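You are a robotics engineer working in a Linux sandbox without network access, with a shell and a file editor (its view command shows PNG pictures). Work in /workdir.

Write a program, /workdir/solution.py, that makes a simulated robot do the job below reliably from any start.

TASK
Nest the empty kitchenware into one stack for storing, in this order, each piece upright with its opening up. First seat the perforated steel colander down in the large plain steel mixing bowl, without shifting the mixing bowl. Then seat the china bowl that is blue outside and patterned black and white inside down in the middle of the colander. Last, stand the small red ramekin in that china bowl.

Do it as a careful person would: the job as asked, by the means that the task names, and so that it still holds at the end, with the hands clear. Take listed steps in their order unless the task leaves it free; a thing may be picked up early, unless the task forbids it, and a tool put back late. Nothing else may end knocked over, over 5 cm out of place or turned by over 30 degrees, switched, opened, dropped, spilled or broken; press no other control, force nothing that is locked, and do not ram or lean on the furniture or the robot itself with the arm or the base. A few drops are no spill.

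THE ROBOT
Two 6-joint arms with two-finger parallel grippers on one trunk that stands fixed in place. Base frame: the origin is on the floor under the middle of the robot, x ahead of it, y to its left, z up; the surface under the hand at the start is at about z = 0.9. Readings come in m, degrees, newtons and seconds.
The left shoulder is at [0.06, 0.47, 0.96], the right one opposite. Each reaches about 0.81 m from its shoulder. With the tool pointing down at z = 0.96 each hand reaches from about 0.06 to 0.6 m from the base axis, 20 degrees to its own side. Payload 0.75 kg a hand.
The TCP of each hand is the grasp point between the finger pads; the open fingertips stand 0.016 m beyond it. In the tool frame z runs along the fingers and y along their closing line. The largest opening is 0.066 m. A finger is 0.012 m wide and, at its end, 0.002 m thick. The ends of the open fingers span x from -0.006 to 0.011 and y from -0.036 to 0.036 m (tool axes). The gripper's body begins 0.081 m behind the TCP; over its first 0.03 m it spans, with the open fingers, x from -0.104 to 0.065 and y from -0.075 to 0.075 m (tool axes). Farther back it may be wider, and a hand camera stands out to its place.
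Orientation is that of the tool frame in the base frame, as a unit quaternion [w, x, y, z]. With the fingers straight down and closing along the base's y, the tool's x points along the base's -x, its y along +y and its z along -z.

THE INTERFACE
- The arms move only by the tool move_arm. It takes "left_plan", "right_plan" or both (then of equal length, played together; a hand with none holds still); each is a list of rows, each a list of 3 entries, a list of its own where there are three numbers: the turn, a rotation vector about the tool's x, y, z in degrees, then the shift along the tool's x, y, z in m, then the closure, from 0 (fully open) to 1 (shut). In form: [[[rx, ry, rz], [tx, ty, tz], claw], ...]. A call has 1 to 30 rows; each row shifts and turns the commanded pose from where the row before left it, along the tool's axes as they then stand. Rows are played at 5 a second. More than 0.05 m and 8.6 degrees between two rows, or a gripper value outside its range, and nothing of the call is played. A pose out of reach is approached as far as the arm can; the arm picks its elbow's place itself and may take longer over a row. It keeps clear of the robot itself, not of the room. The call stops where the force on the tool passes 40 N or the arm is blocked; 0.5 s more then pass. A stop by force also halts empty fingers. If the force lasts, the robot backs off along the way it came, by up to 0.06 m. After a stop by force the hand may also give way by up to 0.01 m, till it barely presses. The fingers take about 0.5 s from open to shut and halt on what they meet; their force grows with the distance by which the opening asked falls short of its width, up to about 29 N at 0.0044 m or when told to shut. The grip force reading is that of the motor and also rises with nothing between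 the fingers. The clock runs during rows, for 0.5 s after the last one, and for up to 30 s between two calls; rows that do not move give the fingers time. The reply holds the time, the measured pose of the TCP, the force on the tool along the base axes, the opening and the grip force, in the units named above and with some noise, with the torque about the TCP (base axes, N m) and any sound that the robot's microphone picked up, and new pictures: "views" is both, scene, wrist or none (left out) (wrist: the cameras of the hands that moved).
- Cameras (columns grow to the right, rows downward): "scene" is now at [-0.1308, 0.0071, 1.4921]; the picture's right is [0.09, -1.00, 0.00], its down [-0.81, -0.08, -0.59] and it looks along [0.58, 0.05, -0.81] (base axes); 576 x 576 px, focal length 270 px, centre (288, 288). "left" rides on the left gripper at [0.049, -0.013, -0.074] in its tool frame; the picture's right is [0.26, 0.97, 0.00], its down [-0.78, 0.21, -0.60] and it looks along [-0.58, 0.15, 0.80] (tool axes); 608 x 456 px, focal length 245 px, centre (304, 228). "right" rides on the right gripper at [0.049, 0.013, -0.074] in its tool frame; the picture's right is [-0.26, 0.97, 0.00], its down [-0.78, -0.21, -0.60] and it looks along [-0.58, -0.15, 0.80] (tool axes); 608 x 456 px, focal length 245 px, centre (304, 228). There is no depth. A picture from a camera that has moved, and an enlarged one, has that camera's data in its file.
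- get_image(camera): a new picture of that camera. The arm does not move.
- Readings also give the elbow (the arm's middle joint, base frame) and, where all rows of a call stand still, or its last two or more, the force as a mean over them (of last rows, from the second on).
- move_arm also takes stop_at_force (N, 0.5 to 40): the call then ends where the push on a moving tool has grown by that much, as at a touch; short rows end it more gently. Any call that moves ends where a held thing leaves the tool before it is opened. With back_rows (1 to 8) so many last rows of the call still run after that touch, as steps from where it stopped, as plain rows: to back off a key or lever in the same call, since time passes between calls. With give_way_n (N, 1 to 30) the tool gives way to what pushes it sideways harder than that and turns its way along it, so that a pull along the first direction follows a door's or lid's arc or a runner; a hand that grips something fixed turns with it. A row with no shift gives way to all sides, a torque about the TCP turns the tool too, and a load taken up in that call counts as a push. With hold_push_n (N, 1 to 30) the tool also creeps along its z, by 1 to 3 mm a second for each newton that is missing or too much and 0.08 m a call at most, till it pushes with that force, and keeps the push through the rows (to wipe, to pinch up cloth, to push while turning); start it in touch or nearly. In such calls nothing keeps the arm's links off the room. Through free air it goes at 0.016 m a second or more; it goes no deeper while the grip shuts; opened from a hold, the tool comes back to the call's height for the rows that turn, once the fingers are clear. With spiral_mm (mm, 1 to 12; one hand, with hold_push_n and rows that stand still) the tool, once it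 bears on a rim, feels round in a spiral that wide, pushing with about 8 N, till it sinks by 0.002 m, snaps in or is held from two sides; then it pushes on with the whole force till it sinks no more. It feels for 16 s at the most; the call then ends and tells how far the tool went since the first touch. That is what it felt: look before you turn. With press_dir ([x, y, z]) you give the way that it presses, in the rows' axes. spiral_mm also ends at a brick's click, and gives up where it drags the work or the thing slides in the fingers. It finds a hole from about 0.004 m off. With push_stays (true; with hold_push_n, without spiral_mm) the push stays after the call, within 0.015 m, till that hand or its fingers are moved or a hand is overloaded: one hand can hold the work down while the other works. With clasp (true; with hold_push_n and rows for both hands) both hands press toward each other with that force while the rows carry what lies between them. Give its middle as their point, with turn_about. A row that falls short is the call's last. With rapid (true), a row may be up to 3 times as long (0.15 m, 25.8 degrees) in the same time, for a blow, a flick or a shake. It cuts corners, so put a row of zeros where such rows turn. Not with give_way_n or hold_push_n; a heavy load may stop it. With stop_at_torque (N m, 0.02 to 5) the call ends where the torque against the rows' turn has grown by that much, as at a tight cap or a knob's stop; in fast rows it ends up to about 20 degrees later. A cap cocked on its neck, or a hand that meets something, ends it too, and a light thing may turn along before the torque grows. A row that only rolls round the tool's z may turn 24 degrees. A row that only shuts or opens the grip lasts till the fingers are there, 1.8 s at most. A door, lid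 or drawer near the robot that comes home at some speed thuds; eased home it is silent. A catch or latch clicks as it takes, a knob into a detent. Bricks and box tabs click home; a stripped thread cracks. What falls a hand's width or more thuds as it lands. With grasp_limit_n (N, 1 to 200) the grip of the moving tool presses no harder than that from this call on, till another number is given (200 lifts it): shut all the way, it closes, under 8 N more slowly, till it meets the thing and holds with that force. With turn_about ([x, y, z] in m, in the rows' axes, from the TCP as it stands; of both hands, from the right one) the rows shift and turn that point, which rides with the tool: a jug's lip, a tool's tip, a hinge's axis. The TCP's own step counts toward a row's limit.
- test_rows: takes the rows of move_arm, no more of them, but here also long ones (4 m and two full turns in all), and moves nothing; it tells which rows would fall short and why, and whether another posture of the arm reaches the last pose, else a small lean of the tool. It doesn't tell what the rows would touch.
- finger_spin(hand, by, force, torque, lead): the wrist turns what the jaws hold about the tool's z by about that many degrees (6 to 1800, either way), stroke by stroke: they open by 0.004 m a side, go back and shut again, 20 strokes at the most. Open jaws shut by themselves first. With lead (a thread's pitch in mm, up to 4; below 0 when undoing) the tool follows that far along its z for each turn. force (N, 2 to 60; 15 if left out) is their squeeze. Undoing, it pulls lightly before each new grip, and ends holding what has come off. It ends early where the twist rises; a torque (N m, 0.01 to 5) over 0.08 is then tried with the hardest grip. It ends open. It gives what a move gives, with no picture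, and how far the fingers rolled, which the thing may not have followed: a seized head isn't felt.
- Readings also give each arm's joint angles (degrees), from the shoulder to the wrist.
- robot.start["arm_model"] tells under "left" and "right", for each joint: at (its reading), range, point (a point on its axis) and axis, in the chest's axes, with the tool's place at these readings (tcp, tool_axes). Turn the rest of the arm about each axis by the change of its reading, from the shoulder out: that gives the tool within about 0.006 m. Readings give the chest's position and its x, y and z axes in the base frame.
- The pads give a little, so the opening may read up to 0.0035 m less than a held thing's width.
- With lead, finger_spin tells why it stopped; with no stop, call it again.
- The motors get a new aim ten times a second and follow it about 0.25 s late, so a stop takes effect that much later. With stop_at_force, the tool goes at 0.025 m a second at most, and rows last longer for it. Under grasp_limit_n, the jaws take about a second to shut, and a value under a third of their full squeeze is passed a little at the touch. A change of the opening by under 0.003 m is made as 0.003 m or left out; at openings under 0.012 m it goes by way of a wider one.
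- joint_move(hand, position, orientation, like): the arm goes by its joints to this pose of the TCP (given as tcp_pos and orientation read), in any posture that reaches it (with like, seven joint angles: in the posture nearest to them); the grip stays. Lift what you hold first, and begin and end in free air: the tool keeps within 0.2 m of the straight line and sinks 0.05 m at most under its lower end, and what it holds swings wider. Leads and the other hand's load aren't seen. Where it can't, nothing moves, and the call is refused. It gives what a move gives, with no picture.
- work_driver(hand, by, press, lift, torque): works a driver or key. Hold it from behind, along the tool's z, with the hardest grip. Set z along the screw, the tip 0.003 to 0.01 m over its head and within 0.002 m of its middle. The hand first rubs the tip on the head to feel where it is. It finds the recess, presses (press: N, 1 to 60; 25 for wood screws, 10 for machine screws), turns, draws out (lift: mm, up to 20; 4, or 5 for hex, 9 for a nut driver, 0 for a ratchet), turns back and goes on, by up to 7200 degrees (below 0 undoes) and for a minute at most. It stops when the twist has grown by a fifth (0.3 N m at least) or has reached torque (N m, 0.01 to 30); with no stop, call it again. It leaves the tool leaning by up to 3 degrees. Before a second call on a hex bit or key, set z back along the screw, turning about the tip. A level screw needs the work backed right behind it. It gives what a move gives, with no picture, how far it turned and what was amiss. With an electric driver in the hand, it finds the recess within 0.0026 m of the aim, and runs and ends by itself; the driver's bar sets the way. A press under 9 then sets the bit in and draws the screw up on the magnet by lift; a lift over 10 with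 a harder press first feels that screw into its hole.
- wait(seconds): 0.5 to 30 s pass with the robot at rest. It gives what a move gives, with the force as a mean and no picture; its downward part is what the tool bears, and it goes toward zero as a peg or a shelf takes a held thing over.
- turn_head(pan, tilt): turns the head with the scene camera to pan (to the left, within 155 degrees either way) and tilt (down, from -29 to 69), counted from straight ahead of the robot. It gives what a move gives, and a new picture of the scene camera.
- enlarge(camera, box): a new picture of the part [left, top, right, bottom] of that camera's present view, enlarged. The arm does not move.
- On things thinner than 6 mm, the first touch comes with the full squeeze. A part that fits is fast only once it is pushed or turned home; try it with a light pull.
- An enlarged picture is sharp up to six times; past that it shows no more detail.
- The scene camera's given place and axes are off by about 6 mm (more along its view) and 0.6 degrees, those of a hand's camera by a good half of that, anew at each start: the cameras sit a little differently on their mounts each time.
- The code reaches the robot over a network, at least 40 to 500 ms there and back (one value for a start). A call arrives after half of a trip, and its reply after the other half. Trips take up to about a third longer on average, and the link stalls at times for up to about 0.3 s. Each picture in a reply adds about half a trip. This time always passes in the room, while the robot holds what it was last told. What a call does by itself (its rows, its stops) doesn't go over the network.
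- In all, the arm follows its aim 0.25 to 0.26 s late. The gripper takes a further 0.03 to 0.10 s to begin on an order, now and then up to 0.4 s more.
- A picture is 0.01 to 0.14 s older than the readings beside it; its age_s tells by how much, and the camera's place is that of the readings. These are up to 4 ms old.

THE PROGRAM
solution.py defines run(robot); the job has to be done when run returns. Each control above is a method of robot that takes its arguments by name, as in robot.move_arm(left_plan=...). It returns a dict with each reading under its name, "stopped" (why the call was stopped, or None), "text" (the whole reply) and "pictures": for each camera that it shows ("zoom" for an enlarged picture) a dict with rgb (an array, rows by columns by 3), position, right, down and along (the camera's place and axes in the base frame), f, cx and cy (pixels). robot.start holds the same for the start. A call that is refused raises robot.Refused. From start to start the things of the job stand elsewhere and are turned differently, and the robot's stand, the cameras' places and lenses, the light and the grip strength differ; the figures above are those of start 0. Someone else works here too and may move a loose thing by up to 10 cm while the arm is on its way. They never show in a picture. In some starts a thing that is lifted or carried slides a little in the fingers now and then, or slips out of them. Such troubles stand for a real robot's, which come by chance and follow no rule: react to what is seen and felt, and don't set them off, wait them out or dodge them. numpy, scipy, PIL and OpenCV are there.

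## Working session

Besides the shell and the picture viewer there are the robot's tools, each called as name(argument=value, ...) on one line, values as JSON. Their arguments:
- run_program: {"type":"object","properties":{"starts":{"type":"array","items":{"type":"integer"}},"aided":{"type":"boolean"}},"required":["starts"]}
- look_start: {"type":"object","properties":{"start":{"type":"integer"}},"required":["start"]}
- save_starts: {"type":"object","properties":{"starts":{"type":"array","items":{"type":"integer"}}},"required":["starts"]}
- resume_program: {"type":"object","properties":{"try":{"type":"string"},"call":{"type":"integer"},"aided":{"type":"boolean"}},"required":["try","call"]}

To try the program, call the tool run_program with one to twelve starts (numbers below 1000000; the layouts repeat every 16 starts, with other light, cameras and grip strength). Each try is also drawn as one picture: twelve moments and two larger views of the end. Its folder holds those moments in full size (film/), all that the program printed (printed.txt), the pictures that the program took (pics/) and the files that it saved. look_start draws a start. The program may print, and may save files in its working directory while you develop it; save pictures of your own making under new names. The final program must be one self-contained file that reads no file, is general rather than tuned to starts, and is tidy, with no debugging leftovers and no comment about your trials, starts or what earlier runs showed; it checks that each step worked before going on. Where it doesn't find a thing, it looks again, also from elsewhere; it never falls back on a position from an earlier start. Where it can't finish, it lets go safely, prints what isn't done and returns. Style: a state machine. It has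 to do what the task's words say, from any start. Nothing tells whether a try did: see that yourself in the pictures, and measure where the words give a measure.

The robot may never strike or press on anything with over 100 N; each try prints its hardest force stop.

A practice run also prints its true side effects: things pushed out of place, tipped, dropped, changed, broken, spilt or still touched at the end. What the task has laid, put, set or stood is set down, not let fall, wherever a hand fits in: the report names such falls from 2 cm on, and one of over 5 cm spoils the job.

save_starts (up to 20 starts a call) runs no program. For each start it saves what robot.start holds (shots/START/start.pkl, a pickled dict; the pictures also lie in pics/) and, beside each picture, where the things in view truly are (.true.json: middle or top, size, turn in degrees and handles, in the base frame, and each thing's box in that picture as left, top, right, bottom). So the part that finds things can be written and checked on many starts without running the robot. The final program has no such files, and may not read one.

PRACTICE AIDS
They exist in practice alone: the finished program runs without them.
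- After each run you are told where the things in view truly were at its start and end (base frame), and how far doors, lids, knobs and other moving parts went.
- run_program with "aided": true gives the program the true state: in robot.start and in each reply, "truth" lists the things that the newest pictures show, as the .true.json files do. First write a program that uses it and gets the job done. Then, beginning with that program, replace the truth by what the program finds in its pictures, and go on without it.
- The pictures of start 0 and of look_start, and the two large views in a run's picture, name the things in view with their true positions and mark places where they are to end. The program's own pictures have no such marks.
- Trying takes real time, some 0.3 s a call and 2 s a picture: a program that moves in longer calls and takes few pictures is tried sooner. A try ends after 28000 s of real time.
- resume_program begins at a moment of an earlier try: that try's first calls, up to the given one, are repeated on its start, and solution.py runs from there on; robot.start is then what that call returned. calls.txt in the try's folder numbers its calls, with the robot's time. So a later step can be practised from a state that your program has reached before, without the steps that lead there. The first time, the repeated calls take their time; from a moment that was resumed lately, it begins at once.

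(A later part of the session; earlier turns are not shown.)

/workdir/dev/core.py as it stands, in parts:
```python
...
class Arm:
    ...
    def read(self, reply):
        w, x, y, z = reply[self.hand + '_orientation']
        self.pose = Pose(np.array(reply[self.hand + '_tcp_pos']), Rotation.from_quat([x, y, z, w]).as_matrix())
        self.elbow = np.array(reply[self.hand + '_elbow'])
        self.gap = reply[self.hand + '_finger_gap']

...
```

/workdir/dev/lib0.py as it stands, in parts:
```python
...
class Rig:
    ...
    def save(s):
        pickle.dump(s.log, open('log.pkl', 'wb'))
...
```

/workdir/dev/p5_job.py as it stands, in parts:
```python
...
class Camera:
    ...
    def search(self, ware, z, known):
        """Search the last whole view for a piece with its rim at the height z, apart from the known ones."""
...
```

run_program(starts=[1000,1001,1002,1003,1004,1005,1006,1007,1008,1009,1010,1011])

```text
start 1000: the program ran to its end; ended at 326 s after 209 calls; force stops 1, the hardest at 40 N; side effects: none; picture: runs/016_start1000/film.png
truly, at the start (base frame, m): colander middle [0.41, 0.23, 0.962], turned -90.0 degrees; steel mixing bowl middle [0.4, -0.05, 0.962], turned -90.0 degrees; serving bowl middle [0.39, -0.369, 0.937], turned 27.0 degrees; ramekin middle [0.644, -0.27, 0.923], turned 148.0 degrees; hot plate knob middle [0.57, 0.437, 0.942], turned to -90.0 degrees (shut -90.0, open 90.0); tea towel middle [0.365, 0.761, 0.903], its own corners [[0.265, 0.634, 0.901], [0.271, 0.634, 0.903], [0.27, 0.642, 0.904], [0.267, 0.645, 0.907]], 26% lying open; blender pulse button middle [0.603, -0.08, 0.949], slid to -0.0 (shut 0.0, open 0.003); blender lid middle [0.695, -0.049, 1.248], turned 89.0 degrees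; clear filler cap middle [0.695, -0.048, 1.245], turned 89.0 degrees; left table drawer middle [0.449, 0.54, 0.765], slid to 0.0 (shut 0.0, open 0.34); blender jar middle [0.695, -0.061, 1.138], turned 89.0 degrees; blender speed dial middle [0.599, -0.034, 0.948], turned to -60.0 degrees (shut -60.0, open 60.0); saucepan middle [0.664, 0.548, 1.032], turned 142.0 degrees
truly, at the end (base frame, m): colander middle [0.402, -0.048, 0.974], turned -81.0 degrees; steel mixing bowl middle [0.402, -0.048, 0.962], turned -90.0 degrees; serving bowl middle [0.407, -0.044, 0.971], turned -1.0 degrees; ramekin middle [0.407, -0.044, 0.962], turned 179.0 degrees; pork rind middle [0.555, -0.525, 0.946], turned -72.0 degrees; pork rind middle [0.581, -0.526, 0.957], turned -104.0 degrees; hot plate knob middle [0.57, 0.437, 0.942], turned to -90.0 degrees (shut -90.0, open 90.0); pork rind middle [0.581, -0.535, 0.939], turned -68.0 degrees; pork rind middle [0.586, -0.48, 0.934], turned -150.0 degrees; pork rind middle [0.608, -0.467, 0.948], turned -142.0 degrees; pork rind middle [0.604, -0.491, 0.945], turned -147.0 degrees; pork rind middle [0.587, -0.567, 0.931], turned -36.0 degrees; pork rind middle [0.604, -0.514, 0.933], turned -166.0 degrees; pork rind middle [0.6, -0.579, 0.95], turned -49.0 degrees; pork rind middle [0.621, -0.543, 0.958], turned 22.0 degrees; pork rind middle [0.614, -0.558, 0.941], turned -25.0 degrees
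truly, parts that move: hot plate knob turns from -90 (shut) to 90 (open) degrees: -90 at the start, -90 to -90 on the way, -90 at the end; blender pulse button slides from 0 (shut) to 3 (open) mm: -0 at the start, -0 to -0 on the way, -0 at the end; left table drawer slides from 0 (shut) to 340 (open) mm: 0 at the start, 0 to 0 on the way, 0 at the end; blender speed dial turns from -60 (shut) to 60 (open) degrees: -60 at the start, -60 to -60 on the way, -60 at the end; middle table drawer slides from 0 (shut) to 340 (open) mm: 0 at the start, 0 to 0 on the way, 0 at the end
china bowl: it is not in the fingers
ramekin: a move ended early: stopped in row 3 (right hand): the force on the tool passed its limit at 40 N (the readings are from after the stop); the commanded pose is now the measured one
ramekin: it does not show over the stack
All pieces are nested.

start 1001: the program ran to its end; ended at 115 s after 75 calls; force stops 0; side effects: mixing bowl was pushed out of place; picture: runs/016_start1001/film.png
truly, at the start (base frame, m): colander middle [0.41, 0.28, 0.962], turned -90.0 degrees; steel mixing bowl middle [0.4, 0.0, 0.962], turned -90.0 degrees; serving bowl middle [0.331, -0.352, 0.937], turned -52.0 degrees; ramekin middle [0.652, -0.199, 0.923], turned 77.0 degrees; hot plate knob middle [0.57, 0.487, 0.942], turned to -90.0 degrees (shut -90.0, open 90.0); tea towel middle [0.365, 0.811, 0.903], its own corners [[0.265, 0.684, 0.901], [0.271, 0.684, 0.903], [0.27, 0.692, 0.904], [0.267, 0.695, 0.907]], 26% lying open; left table drawer middle [0.449, 0.59, 0.765], slid to 0.0 (shut 0.0, open 0.34); saucepan middle [0.664, 0.598, 1.032], turned 142.0 degrees
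truly, at the end (base frame, m): colander middle [0.417, 0.171, 0.974], turned -57.0 degrees; steel mixing bowl middle [0.417, 0.171, 0.962], turned -85.0 degrees; serving bowl middle [0.417, -0.042, 0.937], turned -81.0 degrees; ramekin middle [0.652, -0.199, 0.923], turned 77.0 degrees; pork rind middle [0.581, -0.476, 0.957], turned -104.0 degrees; hot plate knob middle [0.57, 0.487, 0.942], turned to -90.0 degrees (shut -90.0, open 90.0); pork rind middle [0.581, -0.485, 0.939], turned -68.0 degrees; pork rind middle [0.587, -0.517, 0.931], turned -36.0 degrees; pork rind middle [0.6, -0.529, 0.95], turned -49.0 degrees; pork rind middle [0.621, -0.493, 0.958], turned 22.0 degrees; pork rind middle [0.613, -0.508, 0.941], turned -25.0 degrees; large glass bowl middle [0.615, -0.475, 0.938], turned -90.0 degrees; pork rind middle [0.634, -0.528, 0.949], turned -23.0 degrees; pork rind middle [0.638, -0.454, 0.944], turned 141.0 degrees; pork rind middle [0.652, -0.448, 0.963], turned 115.0 degrees; pork rind middle [0.649, -0.498, 0.943], turned 63.0 degrees
truly, parts that move: hot plate knob turns from -90 (shut) to 90 (open) degrees: -90 at the start, -90 to -90 on the way, -90 at the end; left table drawer slides from 0 (shut) to 340 (open) mm: 0 at the start, 0 to 0 on the way, 0 at the end; blender speed dial turns from -60 (shut) to 60 (open) degrees: -60 at the start, -60 to -60 on the way, -60 at the end; blender pulse button slides from 0 (shut) to 3 (open) mm: -0 at the start, -0 to -0 on the way, -0 at the end; middle table drawer slides from 0 (shut) to 340 (open) mm: 0 at the start, 0 to 0 on the way, 0 at the end; right table drawer slides from 0 (shut) to 340 (open) mm: 0 at the start, 0 to 0 on the way, 0 at the end
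china bowl: it does not show over the stack
china bowl: a move ended early: stopped in row 4 (right hand): the held thing left the tool; the commanded pose is now the measured one
china bowl: it lies crooked where no hand fits in
china bowl: it lies crooked where no hand fits in
china bowl: it lies crooked where no hand fits in
china bowl: it lies crooked where no hand fits in
china bowl: it lies crooked where no hand fits in
china bowl: it lies crooked where no hand fits in
Not done: nesting the china bowl, the ramekin.

start 1002: the program ran to its end; ended at 167 s after 120 calls; force stops 0; side effects: none; picture: runs/016_start1002/film.png
truly, at the start (base frame, m): colander middle [0.41, 0.23, 0.962], turned -90.0 degrees; steel mixing bowl middle [0.378, -0.082, 0.962], turned 1.0 degrees; serving bowl middle [0.326, -0.382, 0.937], turned 96.0 degrees; ramekin middle [0.643, -0.227, 0.923], turned 154.0 degrees; hot plate knob middle [0.57, 0.437, 0.942], turned to -90.0 degrees (shut -90.0, open 90.0); tea towel middle [0.365, 0.761, 0.903], its own corners [[0.265, 0.634, 0.901], [0.271, 0.634, 0.903], [0.27, 0.642, 0.904], [0.267, 0.645, 0.907]], 26% lying open; left table drawer middle [0.449, 0.54, 0.765], slid to 0.0 (shut 0.0, open 0.34); saucepan middle [0.664, 0.548, 1.032], turned 142.0 degrees
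truly, at the end (base frame, m): colander middle [0.379, -0.082, 0.974], turned -92.0 degrees; steel mixing bowl middle [0.379, -0.082, 0.962], turned 1.0 degrees; serving bowl middle [0.383, -0.086, 0.971], turned 89.0 degrees; ramekin middle [0.383, -0.087, 0.962], turned -136.0 degrees; pork rind middle [0.555, -0.525, 0.946], turned -72.0 degrees; pork rind middle [0.581, -0.526, 0.957], turned -104.0 degrees; hot plate knob middle [0.57, 0.437, 0.942], turned to -90.0 degrees (shut -90.0, open 90.0); pork rind middle [0.581, -0.535, 0.939], turned -68.0 degrees; pork rind middle [0.586, -0.48, 0.934], turned -150.0 degrees; pork rind middle [0.608, -0.467, 0.948], turned -142.0 degrees; pork rind middle [0.604, -0.491, 0.945], turned -147.0 degrees; pork rind middle [0.587, -0.567, 0.931], turned -36.0 degrees; pork rind middle [0.6, -0.579, 0.95], turned -49.0 degrees; pork rind middle [0.604, -0.514, 0.933], turned -166.0 degrees; pork rind middle [0.621, -0.543, 0.958], turned 22.0 degrees; pork rind middle [0.614, -0.558, 0.941], turned -25.0 degrees
truly, parts that move: hot plate knob turns from -90 (shut) to 90 (open) degrees: -90 at the start, -90 to -90 on the way, -90 at the end; left table drawer slides from 0 (shut) to 340 (open) mm: 0 at the start, 0 to 0 on the way, 0 at the end; blender speed dial turns from -60 (shut) to 60 (open) degrees: -60 at the start, -60 to -60 on the way, -60 at the end; blender pulse button slides from 0 (shut) to 3 (open) mm: -0 at the start, -0 to -0 on the way, -0 at the end; middle table drawer slides from 0 (shut) to 340 (open) mm: 0 at the start, 0 to 0 on the way, 0 at the end; right table drawer slides from 0 (shut) to 340 (open) mm: 0 at the start, 0 to 0 on the way, 0 at the end
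All pieces are nested.

start 1003: the program ran to its end; ended at 223 s after 131 calls; force stops 0; side effects: none; picture: runs/016_start1003/film.png
truly, at the start (base frame, m): colander middle [0.41, 0.28, 0.962], turned -90.0 degrees; steel mixing bowl middle [0.4, 0.0, 0.962], turned -90.0 degrees; serving bowl middle [0.362, -0.327, 0.937], turned 75.0 degrees; ramekin middle [0.614, -0.273, 0.923], turned -94.0 degrees; pork rind middle [0.555, -0.475, 0.946], turned -72.0 degrees; pork rind middle [0.581, -0.476, 0.957], turned -104.0 degrees; hot plate knob middle [0.57, 0.487, 0.942], turned to -90.0 degrees (shut -90.0, open 90.0); pork rind middle [0.581, -0.485, 0.939], turned -68.0 degrees; pork rind middle [0.586, -0.43, 0.934], turned -150.0 degrees; pork rind middle [0.587, -0.517, 0.931], turned -36.0 degrees; pork rind middle [0.6, -0.529, 0.95], turned -49.0 degrees; pork rind middle [0.604, -0.441, 0.945], turned -147.0 degrees; pork rind middle [0.608, -0.417, 0.948], turned -142.0 degrees; pork rind middle [0.604, -0.464, 0.933], turned -166.0 degrees; pork rind middle [0.621, -0.493, 0.958], turned 22.0 degrees; pork rind middle [0.614, -0.508, 0.941], turned -25.0 degrees
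truly, at the end (base frame, m): colander middle [0.401, -0.001, 0.974], turned -83.0 degrees; steel mixing bowl middle [0.4, -0.001, 0.962], turned -89.0 degrees; serving bowl middle [0.4, -0.004, 0.971], turned 30.0 degrees; ramekin middle [0.4, -0.003, 0.963], turned -53.0 degrees; pork rind middle [0.555, -0.475, 0.946], turned -72.0 degrees; pork rind middle [0.581, -0.476, 0.957], turned -104.0 degrees; hot plate knob middle [0.57, 0.487, 0.942], turned to -90.0 degrees (shut -90.0, open 90.0); pork rind middle [0.581, -0.485, 0.939], turned -68.0 degrees; pork rind middle [0.587, -0.517, 0.931], turned -36.0 degrees; pork rind middle [0.6, -0.529, 0.95], turned -49.0 degrees; pork rind middle [0.604, -0.441, 0.945], turned -147.0 degrees; pork rind middle [0.608, -0.417, 0.948], turned -142.0 degrees; pork rind middle [0.621, -0.493, 0.958], turned 22.0 degrees; pork rind middle [0.614, -0.508, 0.941], turned -25.0 degrees; pork rind middle [0.619, -0.48, 0.941], turned 174.0 degrees; large glass bowl middle [0.615, -0.475, 0.938], turned -90.0 degrees
truly, parts that move: hot plate knob turns from -90 (shut) to 90 (open) degrees: -90 at the start, -90 to -90 on the way, -90 at the end; left table drawer slides from 0 (shut) to 340 (open) mm: 0 at the start, 0 to 0 on the way, 0 at the end; blender speed dial turns from -60 (shut) to 60 (open) degrees: -60 at the start, -60 to -60 on the way, -60 at the end; blender pulse button slides from 0 (shut) to 3 (open) mm: -0 at the start, -0 to -0 on the way, -0 at the end; middle table drawer slides from 0 (shut) to 340 (open) mm: 0 at the start, 0 to 0 on the way, 0 at the end; right table drawer slides from 0 (shut) to 340 (open) mm: 0 at the start, 0 to 0 on the way, 0 at the end
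china bowl: it is not where it was
All pieces are nested.

start 1004: the program ran to its end; ended at 156 s after 117 calls; force stops 0; side effects: none; picture: runs/016_start1004/film.png
truly, at the start (base frame, m): colander middle [0.46, 0.28, 0.962], turned -90.0 degrees; steel mixing bowl middle [0.45, 0.0, 0.962], turned -90.0 degrees; serving bowl middle [0.448, -0.295, 0.937], turned -179.0 degrees; ramekin middle [0.696, -0.283, 0.923], turned 78.0 degrees; hot plate knob middle [0.62, 0.487, 0.942], turned to -90.0 degrees (shut -90.0, open 90.0); tea towel middle [0.415, 0.811, 0.903], its own corners [[0.315, 0.684, 0.901], [0.321, 0.684, 0.903], [0.32, 0.692, 0.904], [0.317, 0.695, 0.907]], 26% lying open
truly, at the end (base frame, m): colander middle [0.45, -0.002, 0.974], turned -83.0 degrees; steel mixing bowl middle [0.45, -0.002, 0.962], turned -88.0 degrees; serving bowl middle [0.45, -0.003, 0.971], turned 134.0 degrees; ramekin middle [0.449, -0.003, 0.963], turned 131.0 degrees; pork rind middle [0.631, -0.476, 0.957], turned -104.0 degrees; hot plate knob middle [0.62, 0.487, 0.942], turned to -90.0 degrees (shut -90.0, open 90.0); pork rind middle [0.631, -0.485, 0.939], turned -68.0 degrees; pork rind middle [0.637, -0.517, 0.931], turned -36.0 degrees; pork rind middle [0.65, -0.529, 0.95], turned -49.0 degrees; pork rind middle [0.671, -0.493, 0.958], turned 22.0 degrees; pork rind middle [0.663, -0.508, 0.941], turned -25.0 degrees; pork rind middle [0.669, -0.48, 0.941], turned 174.0 degrees; large glass bowl middle [0.665, -0.475, 0.938], turned -90.0 degrees; pork rind middle [0.684, -0.528, 0.949], turned -23.0 degrees; tea towel middle [0.415, 0.811, 0.903], its own corners [[0.315, 0.684, 0.901], [0.321, 0.684,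 0.903], [0.32, 0.692, 0.904], [0.317, 0.695, 0.907]], 26% lying open; pork rind middle [0.688, -0.454, 0.944], turned 141.0 degrees
truly, parts that move: hot plate knob turns from -90 (shut) to 90 (open) degrees: -90 at the start, -90 to -90 on the way, -90 at the end; left table drawer slides from 0 (shut) to 340 (open) mm: 0 at the start, 0 to 0 on the way, 0 at the end; blender speed dial turns from -60 (shut) to 60 (open) degrees: -60 at the start, -60 to -60 on the way, -60 at the end; blender pulse button slides from 0 (shut) to 3 (open) mm: -0 at the start, -0 to -0 on the way, -0 at the end; middle table drawer slides from 0 (shut) to 340 (open) mm: 0 at the start, 0 to 0 on the way, 0 at the end; right table drawer slides from 0 (shut) to 340 (open) mm: 0 at the start, 0 to 0 on the way, 0 at the end
All pieces are nested.

start 1005: the program ran to its end; ended at 155 s after 116 calls; force stops 0; side effects: none; picture: runs/016_start1005/film.png
truly, at the start (base frame, m): colander middle [0.41, 0.28, 0.962], turned -90.0 degrees; steel mixing bowl middle [0.4, 0.0, 0.962], turned -90.0 degrees; serving bowl middle [0.379, -0.328, 0.937], turned 103.0 degrees; ramekin middle [0.568, -0.256, 0.923], turned -26.0 degrees; pork rind middle [0.555, -0.475, 0.946], turned -72.0 degrees; pork rind middle [0.581, -0.476, 0.957], turned -104.0 degrees; hot plate knob middle [0.57, 0.487, 0.942], turned to -90.0 degrees (shut -90.0, open 90.0); pork rind middle [0.581, -0.485, 0.939], turned -68.0 degrees; pork rind middle [0.586, -0.43, 0.934], turned -150.0 degrees; pork rind middle [0.587, -0.517, 0.931], turned -36.0 degrees; pork rind middle [0.6, -0.529, 0.95], turned -49.0 degrees; pork rind middle [0.604, -0.441, 0.945], turned -147.0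 degrees; pork rind middle [0.608, -0.417, 0.948], turned -142.0 degrees; pork rind middle [0.604, -0.464, 0.933], turned -166.0 degrees; pork rind middle [0.621, -0.493, 0.958], turned 22.0 degrees; pork rind middle [0.614, -0.508, 0.941], turned -25.0 degrees
truly, at the end (base frame, m): colander middle [0.4, 0.0, 0.974], turned -84.0 degrees; steel mixing bowl middle [0.4, 0.0, 0.962], turned -91.0 degrees; serving bowl middle [0.405, 0.003, 0.971], turned 56.0 degrees; ramekin middle [0.405, 0.003, 0.962], turned 8.0 degrees; pork rind middle [0.555, -0.475, 0.946], turned -72.0 degrees; pork rind middle [0.581, -0.476, 0.957], turned -104.0 degrees; hot plate knob middle [0.57, 0.487, 0.942], turned to -90.0 degrees (shut -90.0, open 90.0); pork rind middle [0.581, -0.485, 0.939], turned -68.0 degrees; pork rind middle [0.586, -0.43, 0.934], turned -150.0 degrees; pork rind middle [0.587, -0.517, 0.931], turned -36.0 degrees; pork rind middle [0.6, -0.529, 0.95], turned -49.0 degrees; pork rind middle [0.604, -0.441, 0.945], turned -147.0 degrees; pork rind middle [0.608, -0.417, 0.948], turned -142.0 degrees; pork rind middle [0.604, -0.464, 0.933], turned -166.0 degrees; pork rind middle [0.621, -0.493, 0.958], turned 22.0 degrees; pork rind middle [0.614, -0.508, 0.941], turned -25.0 degrees
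truly, parts that move: hot plate knob turns from -90 (shut) to 90 (open) degrees: -90 at the start, -90 to -90 on the way, -90 at the end; left table drawer slides from 0 (shut) to 340 (open) mm: 0 at the start, 0 to 0 on the way, 0 at the end; blender speed dial turns from -60 (shut) to 60 (open) degrees: -60 at the start, -60 to -60 on the way, -60 at the end; blender pulse button slides from 0 (shut) to 3 (open) mm: -0 at the start, -0 to -0 on the way, -0 at the end; middle table drawer slides from 0 (shut) to 340 (open) mm: 0 at the start, 0 to 0 on the way, 0 at the end; right table drawer slides from 0 (shut) to 340 (open) mm: 0 at the start, 0 to 0 on the way, 0 at the end
All pieces are nested.

start 1006: the program ran to its end; ended at 241 s after 152 calls; force stops 0; side effects: none; picture: runs/016_start1006/film.png
truly, at the start (base frame, m): colander middle [0.51, 0.28, 0.962], turned -90.0 degrees; steel mixing bowl middle [0.5, 0.0, 0.962], turned -90.0 degrees; serving bowl middle [0.444, -0.284, 0.937], turned 2.0 degrees; ramekin middle [0.647, -0.232, 0.923], turned -31.0 degrees; hot plate knob middle [0.67, 0.487, 0.942], turned to -90.0 degrees (shut -90.0, open 90.0); pork rind middle [0.681, -0.476, 0.957], turned -104.0 degrees; pork rind middle [0.681, -0.485, 0.939], turned -68.0 degrees
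truly, at the end (base frame, m): colander middle [0.5, -0.001, 0.974], turned -85.0 degrees; steel mixing bowl middle [0.5, -0.001, 0.962], turned -90.0 degrees; serving bowl middle [0.495, -0.002, 0.971], turned -104.0 degrees; ramekin middle [0.494, -0.003, 0.963], turned -5.0 degrees; pork rind middle [0.681, -0.476, 0.957], turned -104.0 degrees; hot plate knob middle [0.67, 0.487, 0.942], turned to -90.0 degrees (shut -90.0, open 90.0); pork rind middle [0.681, -0.485, 0.939], turned -68.0 degrees
truly, parts that move: hot plate knob turns from -90 (shut) to 90 (open) degrees: -90 at the start, -90 to -90 on the way, -90 at the end; left table drawer slides from 0 (shut) to 340 (open) mm: 0 at the start, 0 to 0 on the way, 0 at the end; blender speed dial turns from -60 (shut) to 60 (open) degrees: -60 at the start, -60 to -60 on the way, -60 at the end; blender pulse button slides from 0 (shut) to 3 (open) mm: -0 at the start, -0 to -0 on the way, -0 at the end; middle table drawer slides from 0 (shut) to 340 (open) mm: 0 at the start, 0 to 0 on the way, 0 at the end; right table drawer slides from 0 (shut) to 340 (open) mm: 0 at the start, 0 to 0 on the way, 0 at the end; dial turns from 0 (shut) to 355 (open) degrees: 0 at the start, 0 to 0 on the way, 0 at the end
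china bowl: it is not in the fingers
china bowl: a move ended early: stopped in row 13 (right hand): the held thing left the tool; the commanded pose is now the measured one
All pieces are nested.

start 1007: the program ran to its end; ended at 186 s after 120 calls; force stops 0; side effects: none; picture: runs/016_start1007/film.png
truly, at the start (base frame, m): colander middle [0.41, 0.23, 0.962], turned -90.0 degrees; steel mixing bowl middle [0.4, -0.05, 0.962], turned -90.0 degrees; serving bowl middle [0.298, -0.351, 0.937], turned -89.0 degrees; ramekin middle [0.528, -0.313, 0.923], turned 131.0 degrees; hot plate knob middle [0.57, 0.437, 0.942], turned to -90.0 degrees (shut -90.0, open 90.0); tea towel middle [0.365, 0.761, 0.903], its own corners [[0.265, 0.634, 0.901], [0.271, 0.634, 0.903], [0.27, 0.642, 0.904], [0.267, 0.645, 0.907]], 26% lying open; left table drawer middle [0.449, 0.54, 0.765], slid to 0.0 (shut 0.0, open 0.34); blender pulse button middle [0.603, -0.08, 0.949], slid to -0.0 (shut 0.0, open 0.003); saucepan middle [0.664, 0.548, 1.032], turned 142.0 degrees; blender lid middle [0.695, -0.049, 1.248], turned 89.0 degrees; clear filler cap middle [0.695, -0.048, 1.245], turned 89.0 degrees; blender jar middle [0.695, -0.061, 1.138], turned 89.0 degrees
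truly, at the end (base frame, m): colander middle [0.399, -0.049, 0.974], turned -85.0 degrees; steel mixing bowl middle [0.399, -0.049, 0.962], turned -91.0 degrees; serving bowl middle [0.404, -0.046, 0.971], turned -128.0 degrees; ramekin middle [0.403, -0.046, 0.962], turned 166.0 degrees; pork rind middle [0.555, -0.525, 0.946], turned -73.0 degrees; pork rind middle [0.581, -0.526, 0.957], turned -104.0 degrees; hot plate knob middle [0.57, 0.437, 0.942], turned to -90.0 degrees (shut -90.0, open 90.0); pork rind middle [0.581, -0.535, 0.939], turned -68.0 degrees; pork rind middle [0.586, -0.48, 0.934], turned -150.0 degrees; pork rind middle [0.604, -0.492, 0.945], turned -147.0 degrees; pork rind middle [0.608, -0.467, 0.948], turned -142.0 degrees; pork rind middle [0.587, -0.567, 0.931], turned -36.0 degrees; pork rind middle [0.6, -0.579, 0.95], turned -49.0 degrees; pork rind middle [0.604, -0.515, 0.933], turned -166.0 degrees; pork rind middle [0.621, -0.543, 0.958], turned 22.0 degrees; pork rind middle [0.613, -0.558, 0.941], turned -25.0 degrees
truly, parts that move: hot plate knob turns from -90 (shut) to 90 (open) degrees: -90 at the start, -90 to -90 on the way, -90 at the end; left table drawer slides from 0 (shut) to 340 (open) mm: 0 at the start, 0 to 0 on the way, 0 at the end; blender pulse button slides from 0 (shut) to 3 (open) mm: -0 at the start, -0 to -0 on the way, -0 at the end; blender speed dial turns from -60 (shut) to 60 (open) degrees: -60 at the start, -60 to -60 on the way, -60 at the end; middle table drawer slides from 0 (shut) to 340 (open) mm: 0 at the start, 0 to 0 on the way, 0 at the end; right table drawer slides from 0 (shut) to 340 (open) mm: 0 at the start, 0 to 0 on the way, 0 at the end
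All pieces are nested.

start 1008: the program ran to its end; ended at 190 s after 119 calls; force stops 0; side effects: none; picture: runs/016_start1008/film.png
truly, at the start (base frame, m): colander middle [0.41, 0.33, 0.962], turned -90.0 degrees; steel mixing bowl middle [0.4, 0.05, 0.962], turned -90.0 degrees; serving bowl middle [0.4, -0.253, 0.937], turned 10.0 degrees; ramekin middle [0.607, -0.244, 0.923], turned -14.0 degrees; pork rind middle [0.555, -0.425, 0.946], turned -72.0 degrees; pork rind middle [0.581, -0.426, 0.957], turned -104.0 degrees; hot plate knob middle [0.57, 0.537, 0.942], turned to -90.0 degrees (shut -90.0, open 90.0); pork rind middle [0.581, -0.435, 0.939], turned -68.0 degrees; pork rind middle [0.6, -0.479, 0.95], turned -49.0 degrees; pork rind middle [0.587, -0.467, 0.931], turned -36.0 degrees; pork rind middle [0.586, -0.38, 0.934], turned -150.0 degrees; pork rind middle [0.621, -0.443, 0.958], turned 22.0 degrees; pork rind middle [0.604, -0.391, 0.945], turned -147.0 degrees; pork rind middle [0.614, -0.458, 0.941], turned -25.0 degrees; pork rind middle [0.604, -0.414, 0.933], turned -166.0 degrees; pork rind middle [0.608, -0.367, 0.948], turned -142.0 degrees
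truly, at the end (base frame, m): colander middle [0.4, 0.052, 0.974], turned -77.0 degrees; steel mixing bowl middle [0.4, 0.052, 0.962], turned -89.0 degrees; serving bowl middle [0.396, 0.05, 0.971], turned -26.0 degrees; ramekin middle [0.396, 0.049, 0.963], turned 7.0 degrees; pork rind middle [0.581, -0.426, 0.957], turned -104.0 degrees; pork rind middle [0.581, -0.435, 0.939], turned -68.0 degrees; hot plate knob middle [0.57, 0.537, 0.942], turned to -90.0 degrees (shut -90.0, open 90.0); pork rind middle [0.6, -0.479, 0.95], turned -49.0 degrees; pork rind middle [0.587, -0.467, 0.931], turned -36.0 degrees; pork rind middle [0.621, -0.443, 0.958], turned 22.0 degrees; pork rind middle [0.614, -0.458, 0.941], turned -25.0 degrees; pork rind middle [0.608, -0.367, 0.948], turned -142.0 degrees; pork rind middle [0.619, -0.43, 0.941], turned 174.0 degrees; large glass bowl middle [0.615, -0.425, 0.938], turned -90.0 degrees; pork rind middle [0.634, -0.478, 0.949], turned -23.0 degrees; pork rind middle [0.638, -0.404, 0.944], turned 141.0 degrees
truly, parts that move: hot plate knob turns from -90 (shut) to 90 (open) degrees: -90 at the start, -90 to -90 on the way, -90 at the end; left table drawer slides from 0 (shut) to 340 (open) mm: 0 at the start, 0 to 0 on the way, 0 at the end; blender speed dial turns from -60 (shut) to 60 (open) degrees: -60 at the start, -60 to -60 on the way, -60 at the end; blender pulse button slides from 0 (shut) to 3 (open) mm: -0 at the start, -0 to -0 on the way, -0 at the end; middle table drawer slides from 0 (shut) to 340 (open) mm: 0 at the start, 0 to 0 on the way, 0 at the end; right table drawer slides from 0 (shut) to 340 (open) mm: 0 at the start, 0 to 0 on the way, 0 at the end
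All pieces are nested.

start 1009: the program ran to its end; ended at 188 s after 139 calls; force stops 0; side effects: none; picture: runs/016_start1009/film.png
truly, at the start (base frame, m): colander middle [0.41, 0.23, 0.962], turned -90.0 degrees; steel mixing bowl middle [0.33, -0.093, 0.962], turned -89.0 degrees; serving bowl middle [0.335, -0.44, 0.937], turned 129.0 degrees; ramekin middle [0.558, -0.306, 0.923], turned -91.0 degrees; hot plate knob middle [0.57, 0.437, 0.942], turned to -90.0 degrees (shut -90.0, open 90.0); tea towel middle [0.365, 0.761, 0.903], its own corners [[0.265, 0.634, 0.901], [0.271, 0.634, 0.903], [0.27, 0.642, 0.904], [0.267, 0.645, 0.907]], 26% lying open; left table drawer middle [0.449, 0.54, 0.765], slid to 0.0 (shut 0.0, open 0.34); saucepan middle [0.664, 0.548, 1.032], turned 142.0 degrees
truly, at the end (base frame, m): colander middle [0.331, -0.093, 0.974], turned -87.0 degrees; steel mixing bowl middle [0.331, -0.093, 0.962], turned -87.0 degrees; serving bowl middle [0.332, -0.096, 0.971], turned 116.0 degrees; ramekin middle [0.332, -0.096, 0.963], turned -36.0 degrees; pork rind middle [0.555, -0.525, 0.946], turned -73.0 degrees; pork rind middle [0.581, -0.526, 0.957], turned -104.0 degrees; hot plate knob middle [0.57, 0.437, 0.942], turned to -90.0 degrees (shut -90.0, open 90.0); pork rind middle [0.581, -0.535, 0.939], turned -68.0 degrees; pork rind middle [0.586, -0.48, 0.934], turned -150.0 degrees; pork rind middle [0.604, -0.492, 0.945], turned -147.0 degrees; pork rind middle [0.608, -0.467, 0.948], turned -142.0 degrees; pork rind middle [0.587, -0.567, 0.931], turned -36.0 degrees; pork rind middle [0.6, -0.579, 0.95], turned -49.0 degrees; pork rind middle [0.604, -0.515, 0.933], turned -166.0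 degrees; pork rind middle [0.621, -0.543, 0.958], turned 22.0 degrees; pork rind middle [0.613, -0.558, 0.941], turned -25.0 degrees
truly, parts that move: hot plate knob turns from -90 (shut) to 90 (open) degrees: -90 at the start, -90 to -90 on the way, -90 at the end; left table drawer slides from 0 (shut) to 340 (open) mm: 0 at the start, 0 to 0 on the way, 0 at the end; blender speed dial turns from -60 (shut) to 60 (open) degrees: -60 at the start, -60 to -60 on the way, -60 at the end; blender pulse button slides from 0 (shut) to 3 (open) mm: -0 at the start, -0 to -0 on the way, -0 at the end; middle table drawer slides from 0 (shut) to 340 (open) mm: 0 at the start, 0 to 0 on the way, 0 at the end; right table drawer slides from 0 (shut) to 340 (open) mm: 0 at the start, 0 to 0 on the way, 0 at the end
ramekin: it is not in the fingers
All pieces are nested.

start 1010: the program ran to its end; ended at 223 s after 146 calls; force stops 0; side effects: none; picture: runs/016_start1010/film.png
truly, at the start (base frame, m): colander middle [0.46, 0.33, 0.962], turned -90.0 degrees; steel mixing bowl middle [0.45, 0.05, 0.962], turned -90.0 degrees; serving bowl middle [0.371, -0.272, 0.937], turned -124.0 degrees; ramekin middle [0.709, -0.175, 0.923], turned -62.0 degrees; pork rind middle [0.605, -0.425, 0.946], turned -72.0 degrees; pork rind middle [0.631, -0.426, 0.957], turned -104.0 degrees; hot plate knob middle [0.62, 0.537, 0.942], turned to -90.0 degrees (shut -90.0, open 90.0); pork rind middle [0.631, -0.435, 0.939], turned -68.0 degrees; pork rind middle [0.65, -0.479, 0.95], turned -49.0 degrees; pork rind middle [0.636, -0.38, 0.934], turned -150.0 degrees; pork rind middle [0.654, -0.391, 0.945], turned -147.0 degrees; pork rind middle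 [0.671, -0.443, 0.958], turned 22.0 degrees; pork rind middle [0.664, -0.458, 0.941], turned -25.0 degrees; pork rind middle [0.654, -0.414, 0.933], turned -166.0 degrees; pork rind middle [0.658, -0.367, 0.948], turned -142.0 degrees; pork rind middle [0.669, -0.43, 0.941], turned 174.0 degrees
truly, at the end (base frame, m): colander middle [0.45, 0.049, 0.974], turned -74.0 degrees; steel mixing bowl middle [0.45, 0.049, 0.962], turned -88.0 degrees; serving bowl middle [0.444, 0.048, 0.971], turned 171.0 degrees; ramekin middle [0.446, 0.048, 0.963], turned -27.0 degrees; pork rind middle [0.631, -0.426, 0.957], turned -104.0 degrees; hot plate knob middle [0.62, 0.537, 0.942], turned to -90.0 degrees (shut -90.0, open 90.0); pork rind middle [0.65, -0.479, 0.95], turned -49.0 degrees; pork rind middle [0.671, -0.443, 0.958], turned 22.0 degrees; pork rind middle [0.664, -0.458, 0.941], turned -25.0 degrees; large glass bowl middle [0.665, -0.425, 0.938], turned -90.0 degrees; pork rind middle [0.684, -0.478, 0.949], turned -23.0 degrees; right table drawer middle [0.499, -0.54, 0.765], slid to 0.0 (shut 0.0, open 0.34); pork rind middle [0.688, -0.404, 0.944], turned 141.0 degrees; pork rind middle [0.699, -0.448, 0.943], turned 63.0 degrees
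truly, parts that move: hot plate knob turns from -90 (shut) to 90 (open) degrees: -90 at the start, -90 to -90 on the way, -90 at the end; left table drawer slides from 0 (shut) to 340 (open) mm: 0 at the start, 0 to 0 on the way, 0 at the end; right table drawer slides from 0 (shut) to 340 (open) mm: 0 at the start, 0 to 0 on the way, 0 at the end; blender speed dial turns from -60 (shut) to 60 (open) degrees: -60 at the start, -60 to -60 on the way, -60 at the end; blender pulse button slides from 0 (shut) to 3 (open) mm: -0 at the start, -0 to -0 on the way, -0 at the end; middle table drawer slides from 0 (shut) to 340 (open) mm: 0 at the start, 0 to 0 on the way, 0 at the end
colander: it is not where it was
china bowl: it is not where it was
All pieces are nested.

start 1011: the program ran to its end; ended at 187 s after 135 calls; force stops 0; side effects: none; picture: runs/016_start1011/film.png
truly, at the start (base frame, m): colander middle [0.41, 0.23, 0.962], turned -90.0 degrees; steel mixing bowl middle [0.39, -0.089, 0.962], turned -88.0 degrees; serving bowl middle [0.337, -0.354, 0.937], turned 8.0 degrees; ramekin middle [0.607, -0.339, 0.923], turned -39.0 degrees; hot plate knob middle [0.57, 0.437, 0.942], turned to -90.0 degrees (shut -90.0, open 90.0); tea towel middle [0.365, 0.761, 0.903], its own corners [[0.265, 0.634, 0.901], [0.271, 0.634, 0.903], [0.27, 0.642, 0.904], [0.267, 0.645, 0.907]], 26% lying open; left table drawer middle [0.449, 0.54, 0.765], slid to 0.0 (shut 0.0, open 0.34); saucepan middle [0.664, 0.548, 1.032], turned 142.0 degrees
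truly, at the end (base frame, m): colander middle [0.39, -0.092, 0.974], turned -83.0 degrees; steel mixing bowl middle [0.39, -0.092, 0.962], turned -86.0 degrees; serving bowl middle [0.394, -0.09, 0.971], turned -34.0 degrees; ramekin middle [0.393, -0.089, 0.962], turned 0.0 degrees; pork rind middle [0.555, -0.525, 0.946], turned -73.0 degrees; pork rind middle [0.581, -0.526, 0.957], turned -104.0 degrees; hot plate knob middle [0.57, 0.437, 0.942], turned to -90.0 degrees (shut -90.0, open 90.0); pork rind middle [0.581, -0.535, 0.939], turned -68.0 degrees; pork rind middle [0.586, -0.48, 0.934], turned -150.0 degrees; pork rind middle [0.604, -0.492, 0.945], turned -147.0 degrees; pork rind middle [0.608, -0.467, 0.948], turned -142.0 degrees; pork rind middle [0.587, -0.567, 0.931], turned -36.0 degrees; pork rind middle [0.6, -0.579, 0.95], turned -49.0 degrees; pork rind middle [0.604, -0.515, 0.933], turned -166.0 degrees; pork rind middle [0.621, -0.543, 0.958], turned 22.0 degrees; pork rind middle [0.613, -0.558, 0.941], turned -25.0 degrees
truly, parts that move: hot plate knob turns from -90 (shut) to 90 (open) degrees: -90 at the start, -90 to -90 on the way, -90 at the end; left table drawer slides from 0 (shut) to 340 (open) mm: 0 at the start, 0 to 0 on the way, 0 at the end; blender speed dial turns from -60 (shut) to 60 (open) degrees: -60 at the start, -60 to -60 on the way, -60 at the end; blender pulse button slides from 0 (shut) to 3 (open) mm: -0 at the start, -0 to -0 on the way, -0 at the end; middle table drawer slides from 0 (shut) to 340 (open) mm: 0 at the start, 0 to 0 on the way, 0 at the end; right table drawer slides from 0 (shut) to 340 (open) mm: 0 at the start, 0 to 0 on the way, 0 at the end
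colander: it is not where it was
All pieces are nested.
```

View /workdir/runs/016_start1001/film.png

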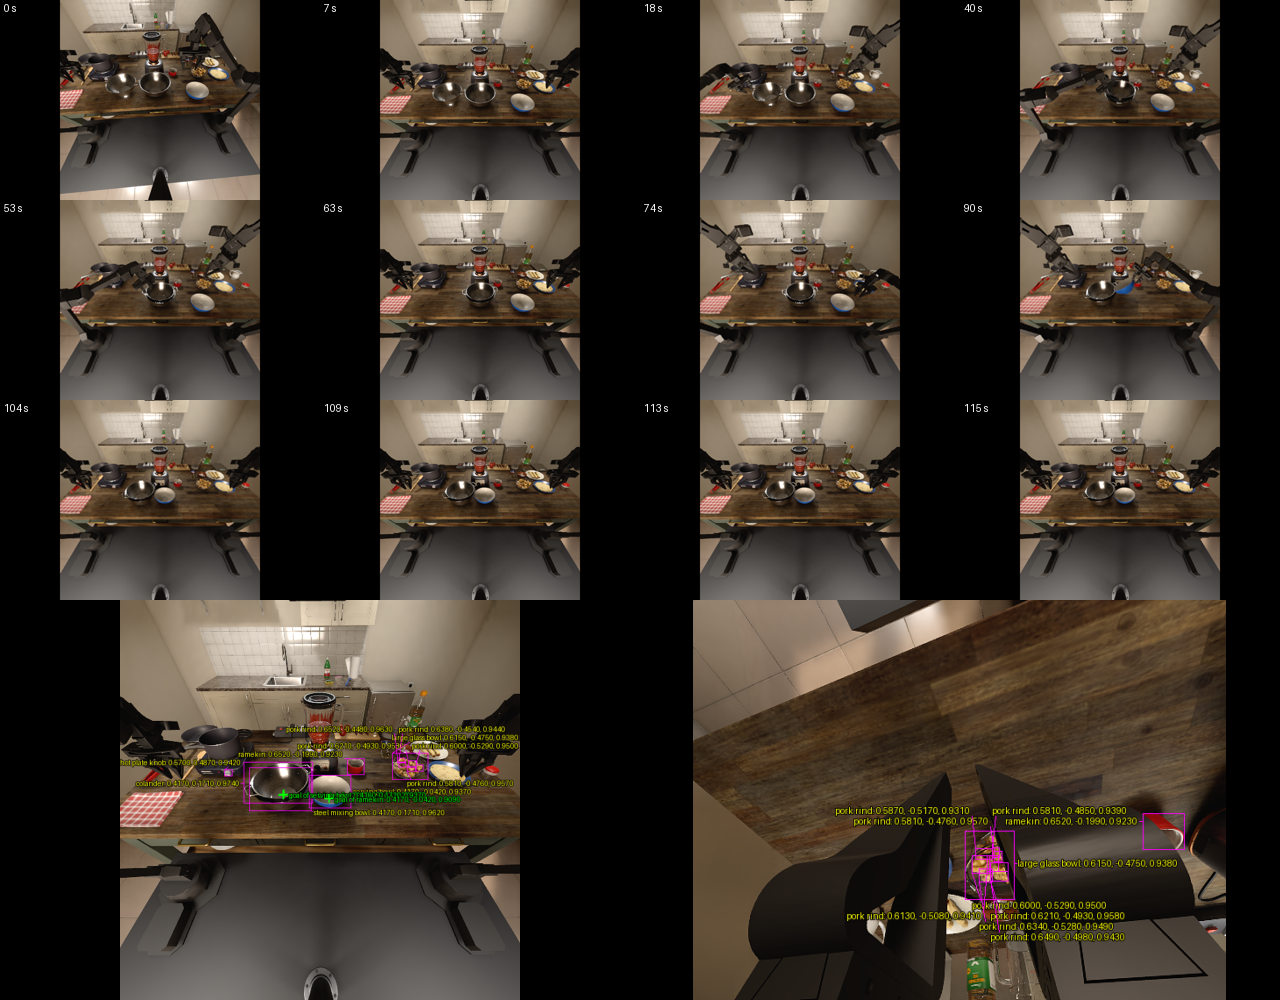

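```bash
cd /workdir; cp solution.py dev/solution_v1.py; sed -n '38,75p' runs/016_start1001/calls.txt | tr '\n' ';'; echo; ls runs/016_start1001/pics/*.png | xargs -n1 basename | tr '\n' ' '; ls runs/016_start1001 runs/016_start1001/film
```

```text
38 57.7 s enlarge;39 58.1 s enlarge;40 62.0 s move_arm;41 63.2 s turn_head;42 64.0 s enlarge;43 66.9 s turn_head;44 67.3 s enlarge;45 70.8 s move_arm;46 71.1 s get_image;47 71.6 s enlarge;48 74.4 s move_arm;49 74.6 s get_image;50 77.2 s move_arm;51 78.7 s move_arm;52 80.7 s move_arm;53 84.7 s move_arm;54 85.0 s get_image;55 90.1 s move_arm;56 90.3 s get_image;57 90.8 s enlarge;58 91.2 s enlarge;59 93.9 s move_arm;60 95.9 s move_arm;61 97.9 s move_arm;62 100.9 s move_arm;63 104.0 s move_arm;64 105.3 s turn_head;65 105.7 s enlarge;66 107.1 s turn_head;67 107.5 s enlarge;68 109.1 s turn_head;69 109.5 s enlarge;70 111.0 s turn_head;71 111.4 s enlarge;72 112.9 s turn_head;73 113.2 s enlarge;74 114.8 s turn_head;75 115.1 s enlarge;
000_left.png 000_right.png 000_scene.png 002_scene.png 003_zoom.png 004_zoom.png 005_scene.png 006_zoom.png 007_scene.png 008_zoom.png 010_right.png 011_zoom.png 014_left.png 020_left.png 023_left.png 024_zoom.png 025_zoom.png 027_zoom.png 028_zoom.png 031_zoom.png 032_zoom.png 034_zoom.png 035_zoom.png 044_zoom.png 045_zoom.png 048_scene.png 049_zoom.png 050_scene.png 051_zoom.png 053_left.png 054_zoom.png 057_right.png 063_right.png 066_right.png 067_zoom.png 068_zoom.png 076_scene.png 077_zoom.png 078_scene.png 079_zoom.png 080_scene.png 081_zoom.png 082_scene.png 083_zoom.png 084_scene.png 085_zoom.png 086_scene.png 087_zoom.png runs/016_start1001:
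calls.txt
film
film.png
pics
printed.txt
solution.py

runs/016_start1001/film:
00_0s.png
01_7s.png
02_18s.png
03_40s.png
04_53s.png
05_63s.png
06_74s.png
07_90s.png
08_104s.png
09_109s.png
10_113s.png
11_115s.png
```

```bash
cd /workdir/runs/016_start1001/pics; python3 - <<'E'
from PIL import Image
fs=['057_right.png','063_right.png','066_right.png','067_zoom.png','068_zoom.png','077_zoom.png']
ims=[Image.open(f).convert('RGB') for f in fs]
W=Image.new('RGB',(1500,800))
for k,im in enumerate(ims):
    im.thumbnail((500,400)); W.paste(im.point(lambda v:255*(v/255)**.7),((k%3)*500,(k//3)*400))
W.save('/workdir/pics/a.png')
E
cat 063_right.json | head -c 900
```

```text
{"position": [0.2911, -0.4494, 1.2243], "right": [0.1926, 0.9442, 0.2669], "down": [0.7986, -0.309, 0.5165], "along": [0.5702, 0.1137, -0.8136], "f": 244.6, "cx": 304.0, "cy": 228.0, "age_s": 0.083}
```

View /workdir/pics/a.png

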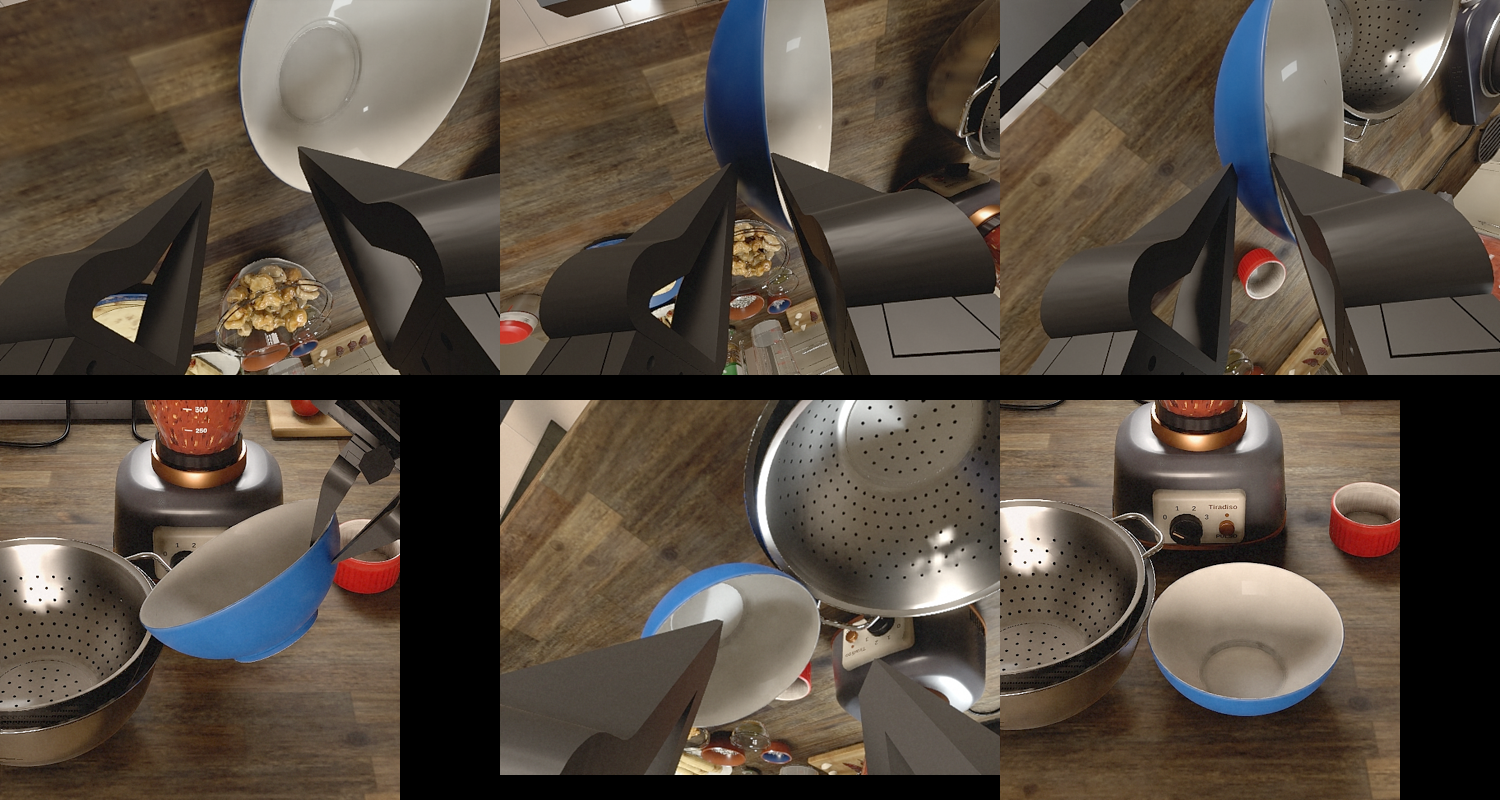

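```bash
cd /workdir; cat > solution.py <<'E'
def run(robot):
    s = robot.start
    print({k: s[k] for k in s if k.startswith('right_') and 'joint' not in k})
    r = robot.get_image(camera='right')
    print([(t['name'], t['centre'], t['tilt']) for t in r['truth'] if t['name'] in ('serving bowl', 'colander')])
    for _ in range(3):
        r = robot.wait(seconds=2); print(r['right_finger_gap'], r['right_grasp_force'])
E
cd dev; python3 - <<'E'
import glob,re,collections
D=collections.defaultdict(list)
for f in sorted(glob.glob('../runs/0[01][0-9]_*/dev.txt')):
    if int(f.split('/')[2][:3])<9: continue
    L=open(f).read().split('\n')
    for i,l in enumerate(L):
        m=re.match(r'== (lift|carry) (\w+)',l)
        if m:
            blk=[]
            for x in L[i+1:]:
                if x.startswith('=='): break
                blk.append(x)
            g=[float(re.search(r'gap=([\d.]+)',x).group(1)) for x in blk if 'gap=' in x]
            s=[(float(re.search(r's=([\d.]+)',x).group(1)),'FAIL' in x) for x in blk if ' fit ' in x]
            if g and s: D[m.group(2)].append((g[-1],s[0][0],len(s),s[-1][1],f.split('/')[2],m.group(1)))
for k,v in D.items():
    print(k,len(v),'gaps',[x[0] for x in sorted(v)[:3]],[x[0] for x in sorted(v)[-12:]],'scores',sorted(x[1] for x in v)[:12])
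    print('   second fits',[x for x in v if x[2]>1])
E
```

```text
colander 96 gaps [2.6, 2.8, 2.8] [4.1, 4.2, 4.2, 4.2, 4.2, 4.3, 4.3, 4.3, 4.6, 4.9, 4.9, 6.4] scores [0.28, 0.37, 0.38, 0.39, 0.41, 0.42, 0.43, 0.43, 0.43, 0.43, 0.45, 0.45]
   second fits [(3.4, 0.28, 2, False, '010_start17', 'lift')]
china 96 gaps [2.2, 2.5, 2.5] [8.6, 8.6, 8.6, 8.6, 8.6, 9.0, 9.0, 9.2, 29.9, 30.1, 30.2, 30.4] scores [0.37, 0.44, 0.44, 0.46, 0.5, 0.51, 0.53, 0.53, 0.54, 0.55, 0.55, 0.56]
   second fits [(8.6, 0.37, 2, True, '009_start19', 'carry'), (8.3, 0.44, 2, False, '010_start19', 'carry'), (5.9, 0.44, 2, False, '010_start29', 'carry'), (7.4, 0.46, 2, False, '010_start47', 'carry')]
ramekin 94 gaps [3.8, 3.8, 3.8] [5.5, 5.6, 5.6, 5.6, 5.7, 5.7, 5.8, 5.8, 5.9, 5.9, 6.0, 6.0] scores [0.45, 0.54, 0.6, 0.63, 0.63, 0.66, 0.68, 0.7, 0.7, 0.73, 0.77, 0.79]
   second fits [(3.8, 0.45, 2, False, '009_start21', 'carry')]
```

resume_program(try="016_start1001", call=53, aided=true)

```text
start 1001: the program ran to its end; ended at 93 s after 4 calls; force stops 0; side effects: salsa bowl tipped; salsa bowl is still touched; picture: runs/017_start1001/film.png
truly, at the start (base frame, m): colander middle [0.41, 0.28, 0.962], turned -90.0 degrees; steel mixing bowl middle [0.4, 0.0, 0.962], turned -90.0 degrees; serving bowl middle [0.331, -0.352, 0.937], turned -52.0 degrees; ramekin middle [0.652, -0.199, 0.923], turned 77.0 degrees; hot plate knob middle [0.57, 0.487, 0.942], turned to -90.0 degrees (shut -90.0, open 90.0); tea towel middle [0.365, 0.811, 0.903], its own corners [[0.265, 0.684, 0.901], [0.271, 0.684, 0.903], [0.27, 0.692, 0.904], [0.267, 0.695, 0.907]], 26% lying open; left table drawer middle [0.449, 0.59, 0.765], slid to 0.0 (shut 0.0, open 0.34); saucepan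 middle [0.664, 0.598, 1.032], turned 142.0 degrees
truly, at the end (base frame, m): colander middle [0.4, -0.001, 0.974], turned -83.0 degrees; steel mixing bowl middle [0.4, -0.001, 0.962], turned -90.0 degrees; serving bowl middle [0.339, -0.399, 1.054], turned -47.0 degrees; ramekin middle [0.652, -0.199, 0.923], turned 77.0 degrees; pork rind middle [0.555, -0.475, 0.946], turned -73.0 degrees; pork rind middle [0.581, -0.476, 0.957], turned -104.0 degrees; pork rind middle [0.567, -0.46, 0.932], turned -95.0 degrees; pork rind middle [0.586, -0.43, 0.934], turned -150.0 degrees; pork rind middle [0.604, -0.442, 0.945], turned -147.0 degrees; pork rind middle [0.608, -0.417, 0.948], turned -142.0 degrees; pork rind middle [0.604, -0.465, 0.933], turned -166.0 degrees; pork rind middle [0.621, -0.493, 0.958], turned 22.0 degrees; pork rind middle [0.619, -0.48, 0.941], turned 174.0 degrees; large glass bowl middle [0.615, -0.475, 0.938], turned -90.0 degrees; pork rind middle [0.638, -0.454, 0.944], turned 141.0 degrees; pork rind middle [0.652, -0.448, 0.963], turned 115.0 degrees
truly, parts that move: hot plate knob turns from -90 (shut) to 90 (open) degrees: -90 at the start, -90 to -90 on the way, -90 at the end; left table drawer slides from 0 (shut) to 340 (open) mm: 0 at the start, 0 to 0 on the way, 0 at the end; middle table drawer slides from 0 (shut) to 340 (open) mm: 0 at the start, 0 to 0 on the way, 0 at the end; right table drawer slides from 0 (shut) to 340 (open) mm: 0 at the start, 0 to 0 on the way, 0 at the end
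{'right_tcp_pos': [0.3385, -0.4392, 1.15], 'right_orientation': [-0.006, -0.034, 0.99, 0.14], 'right_force': [-13.1, 1.1, -16.8], 'right_torque': [-0.29, -0.46, -0.14], 'right_finger_gap': 0.02, 'right_grasp_force': 21.9, 'right_elbow': [0.0539, -0.469, 1.2658]}
[('colander', [0.4, -0.001, 0.974], 3), ('serving bowl', [0.338, -0.399, 1.053], 50)]
0.02 22.4
0.02 22.2
0.02 21.7
```

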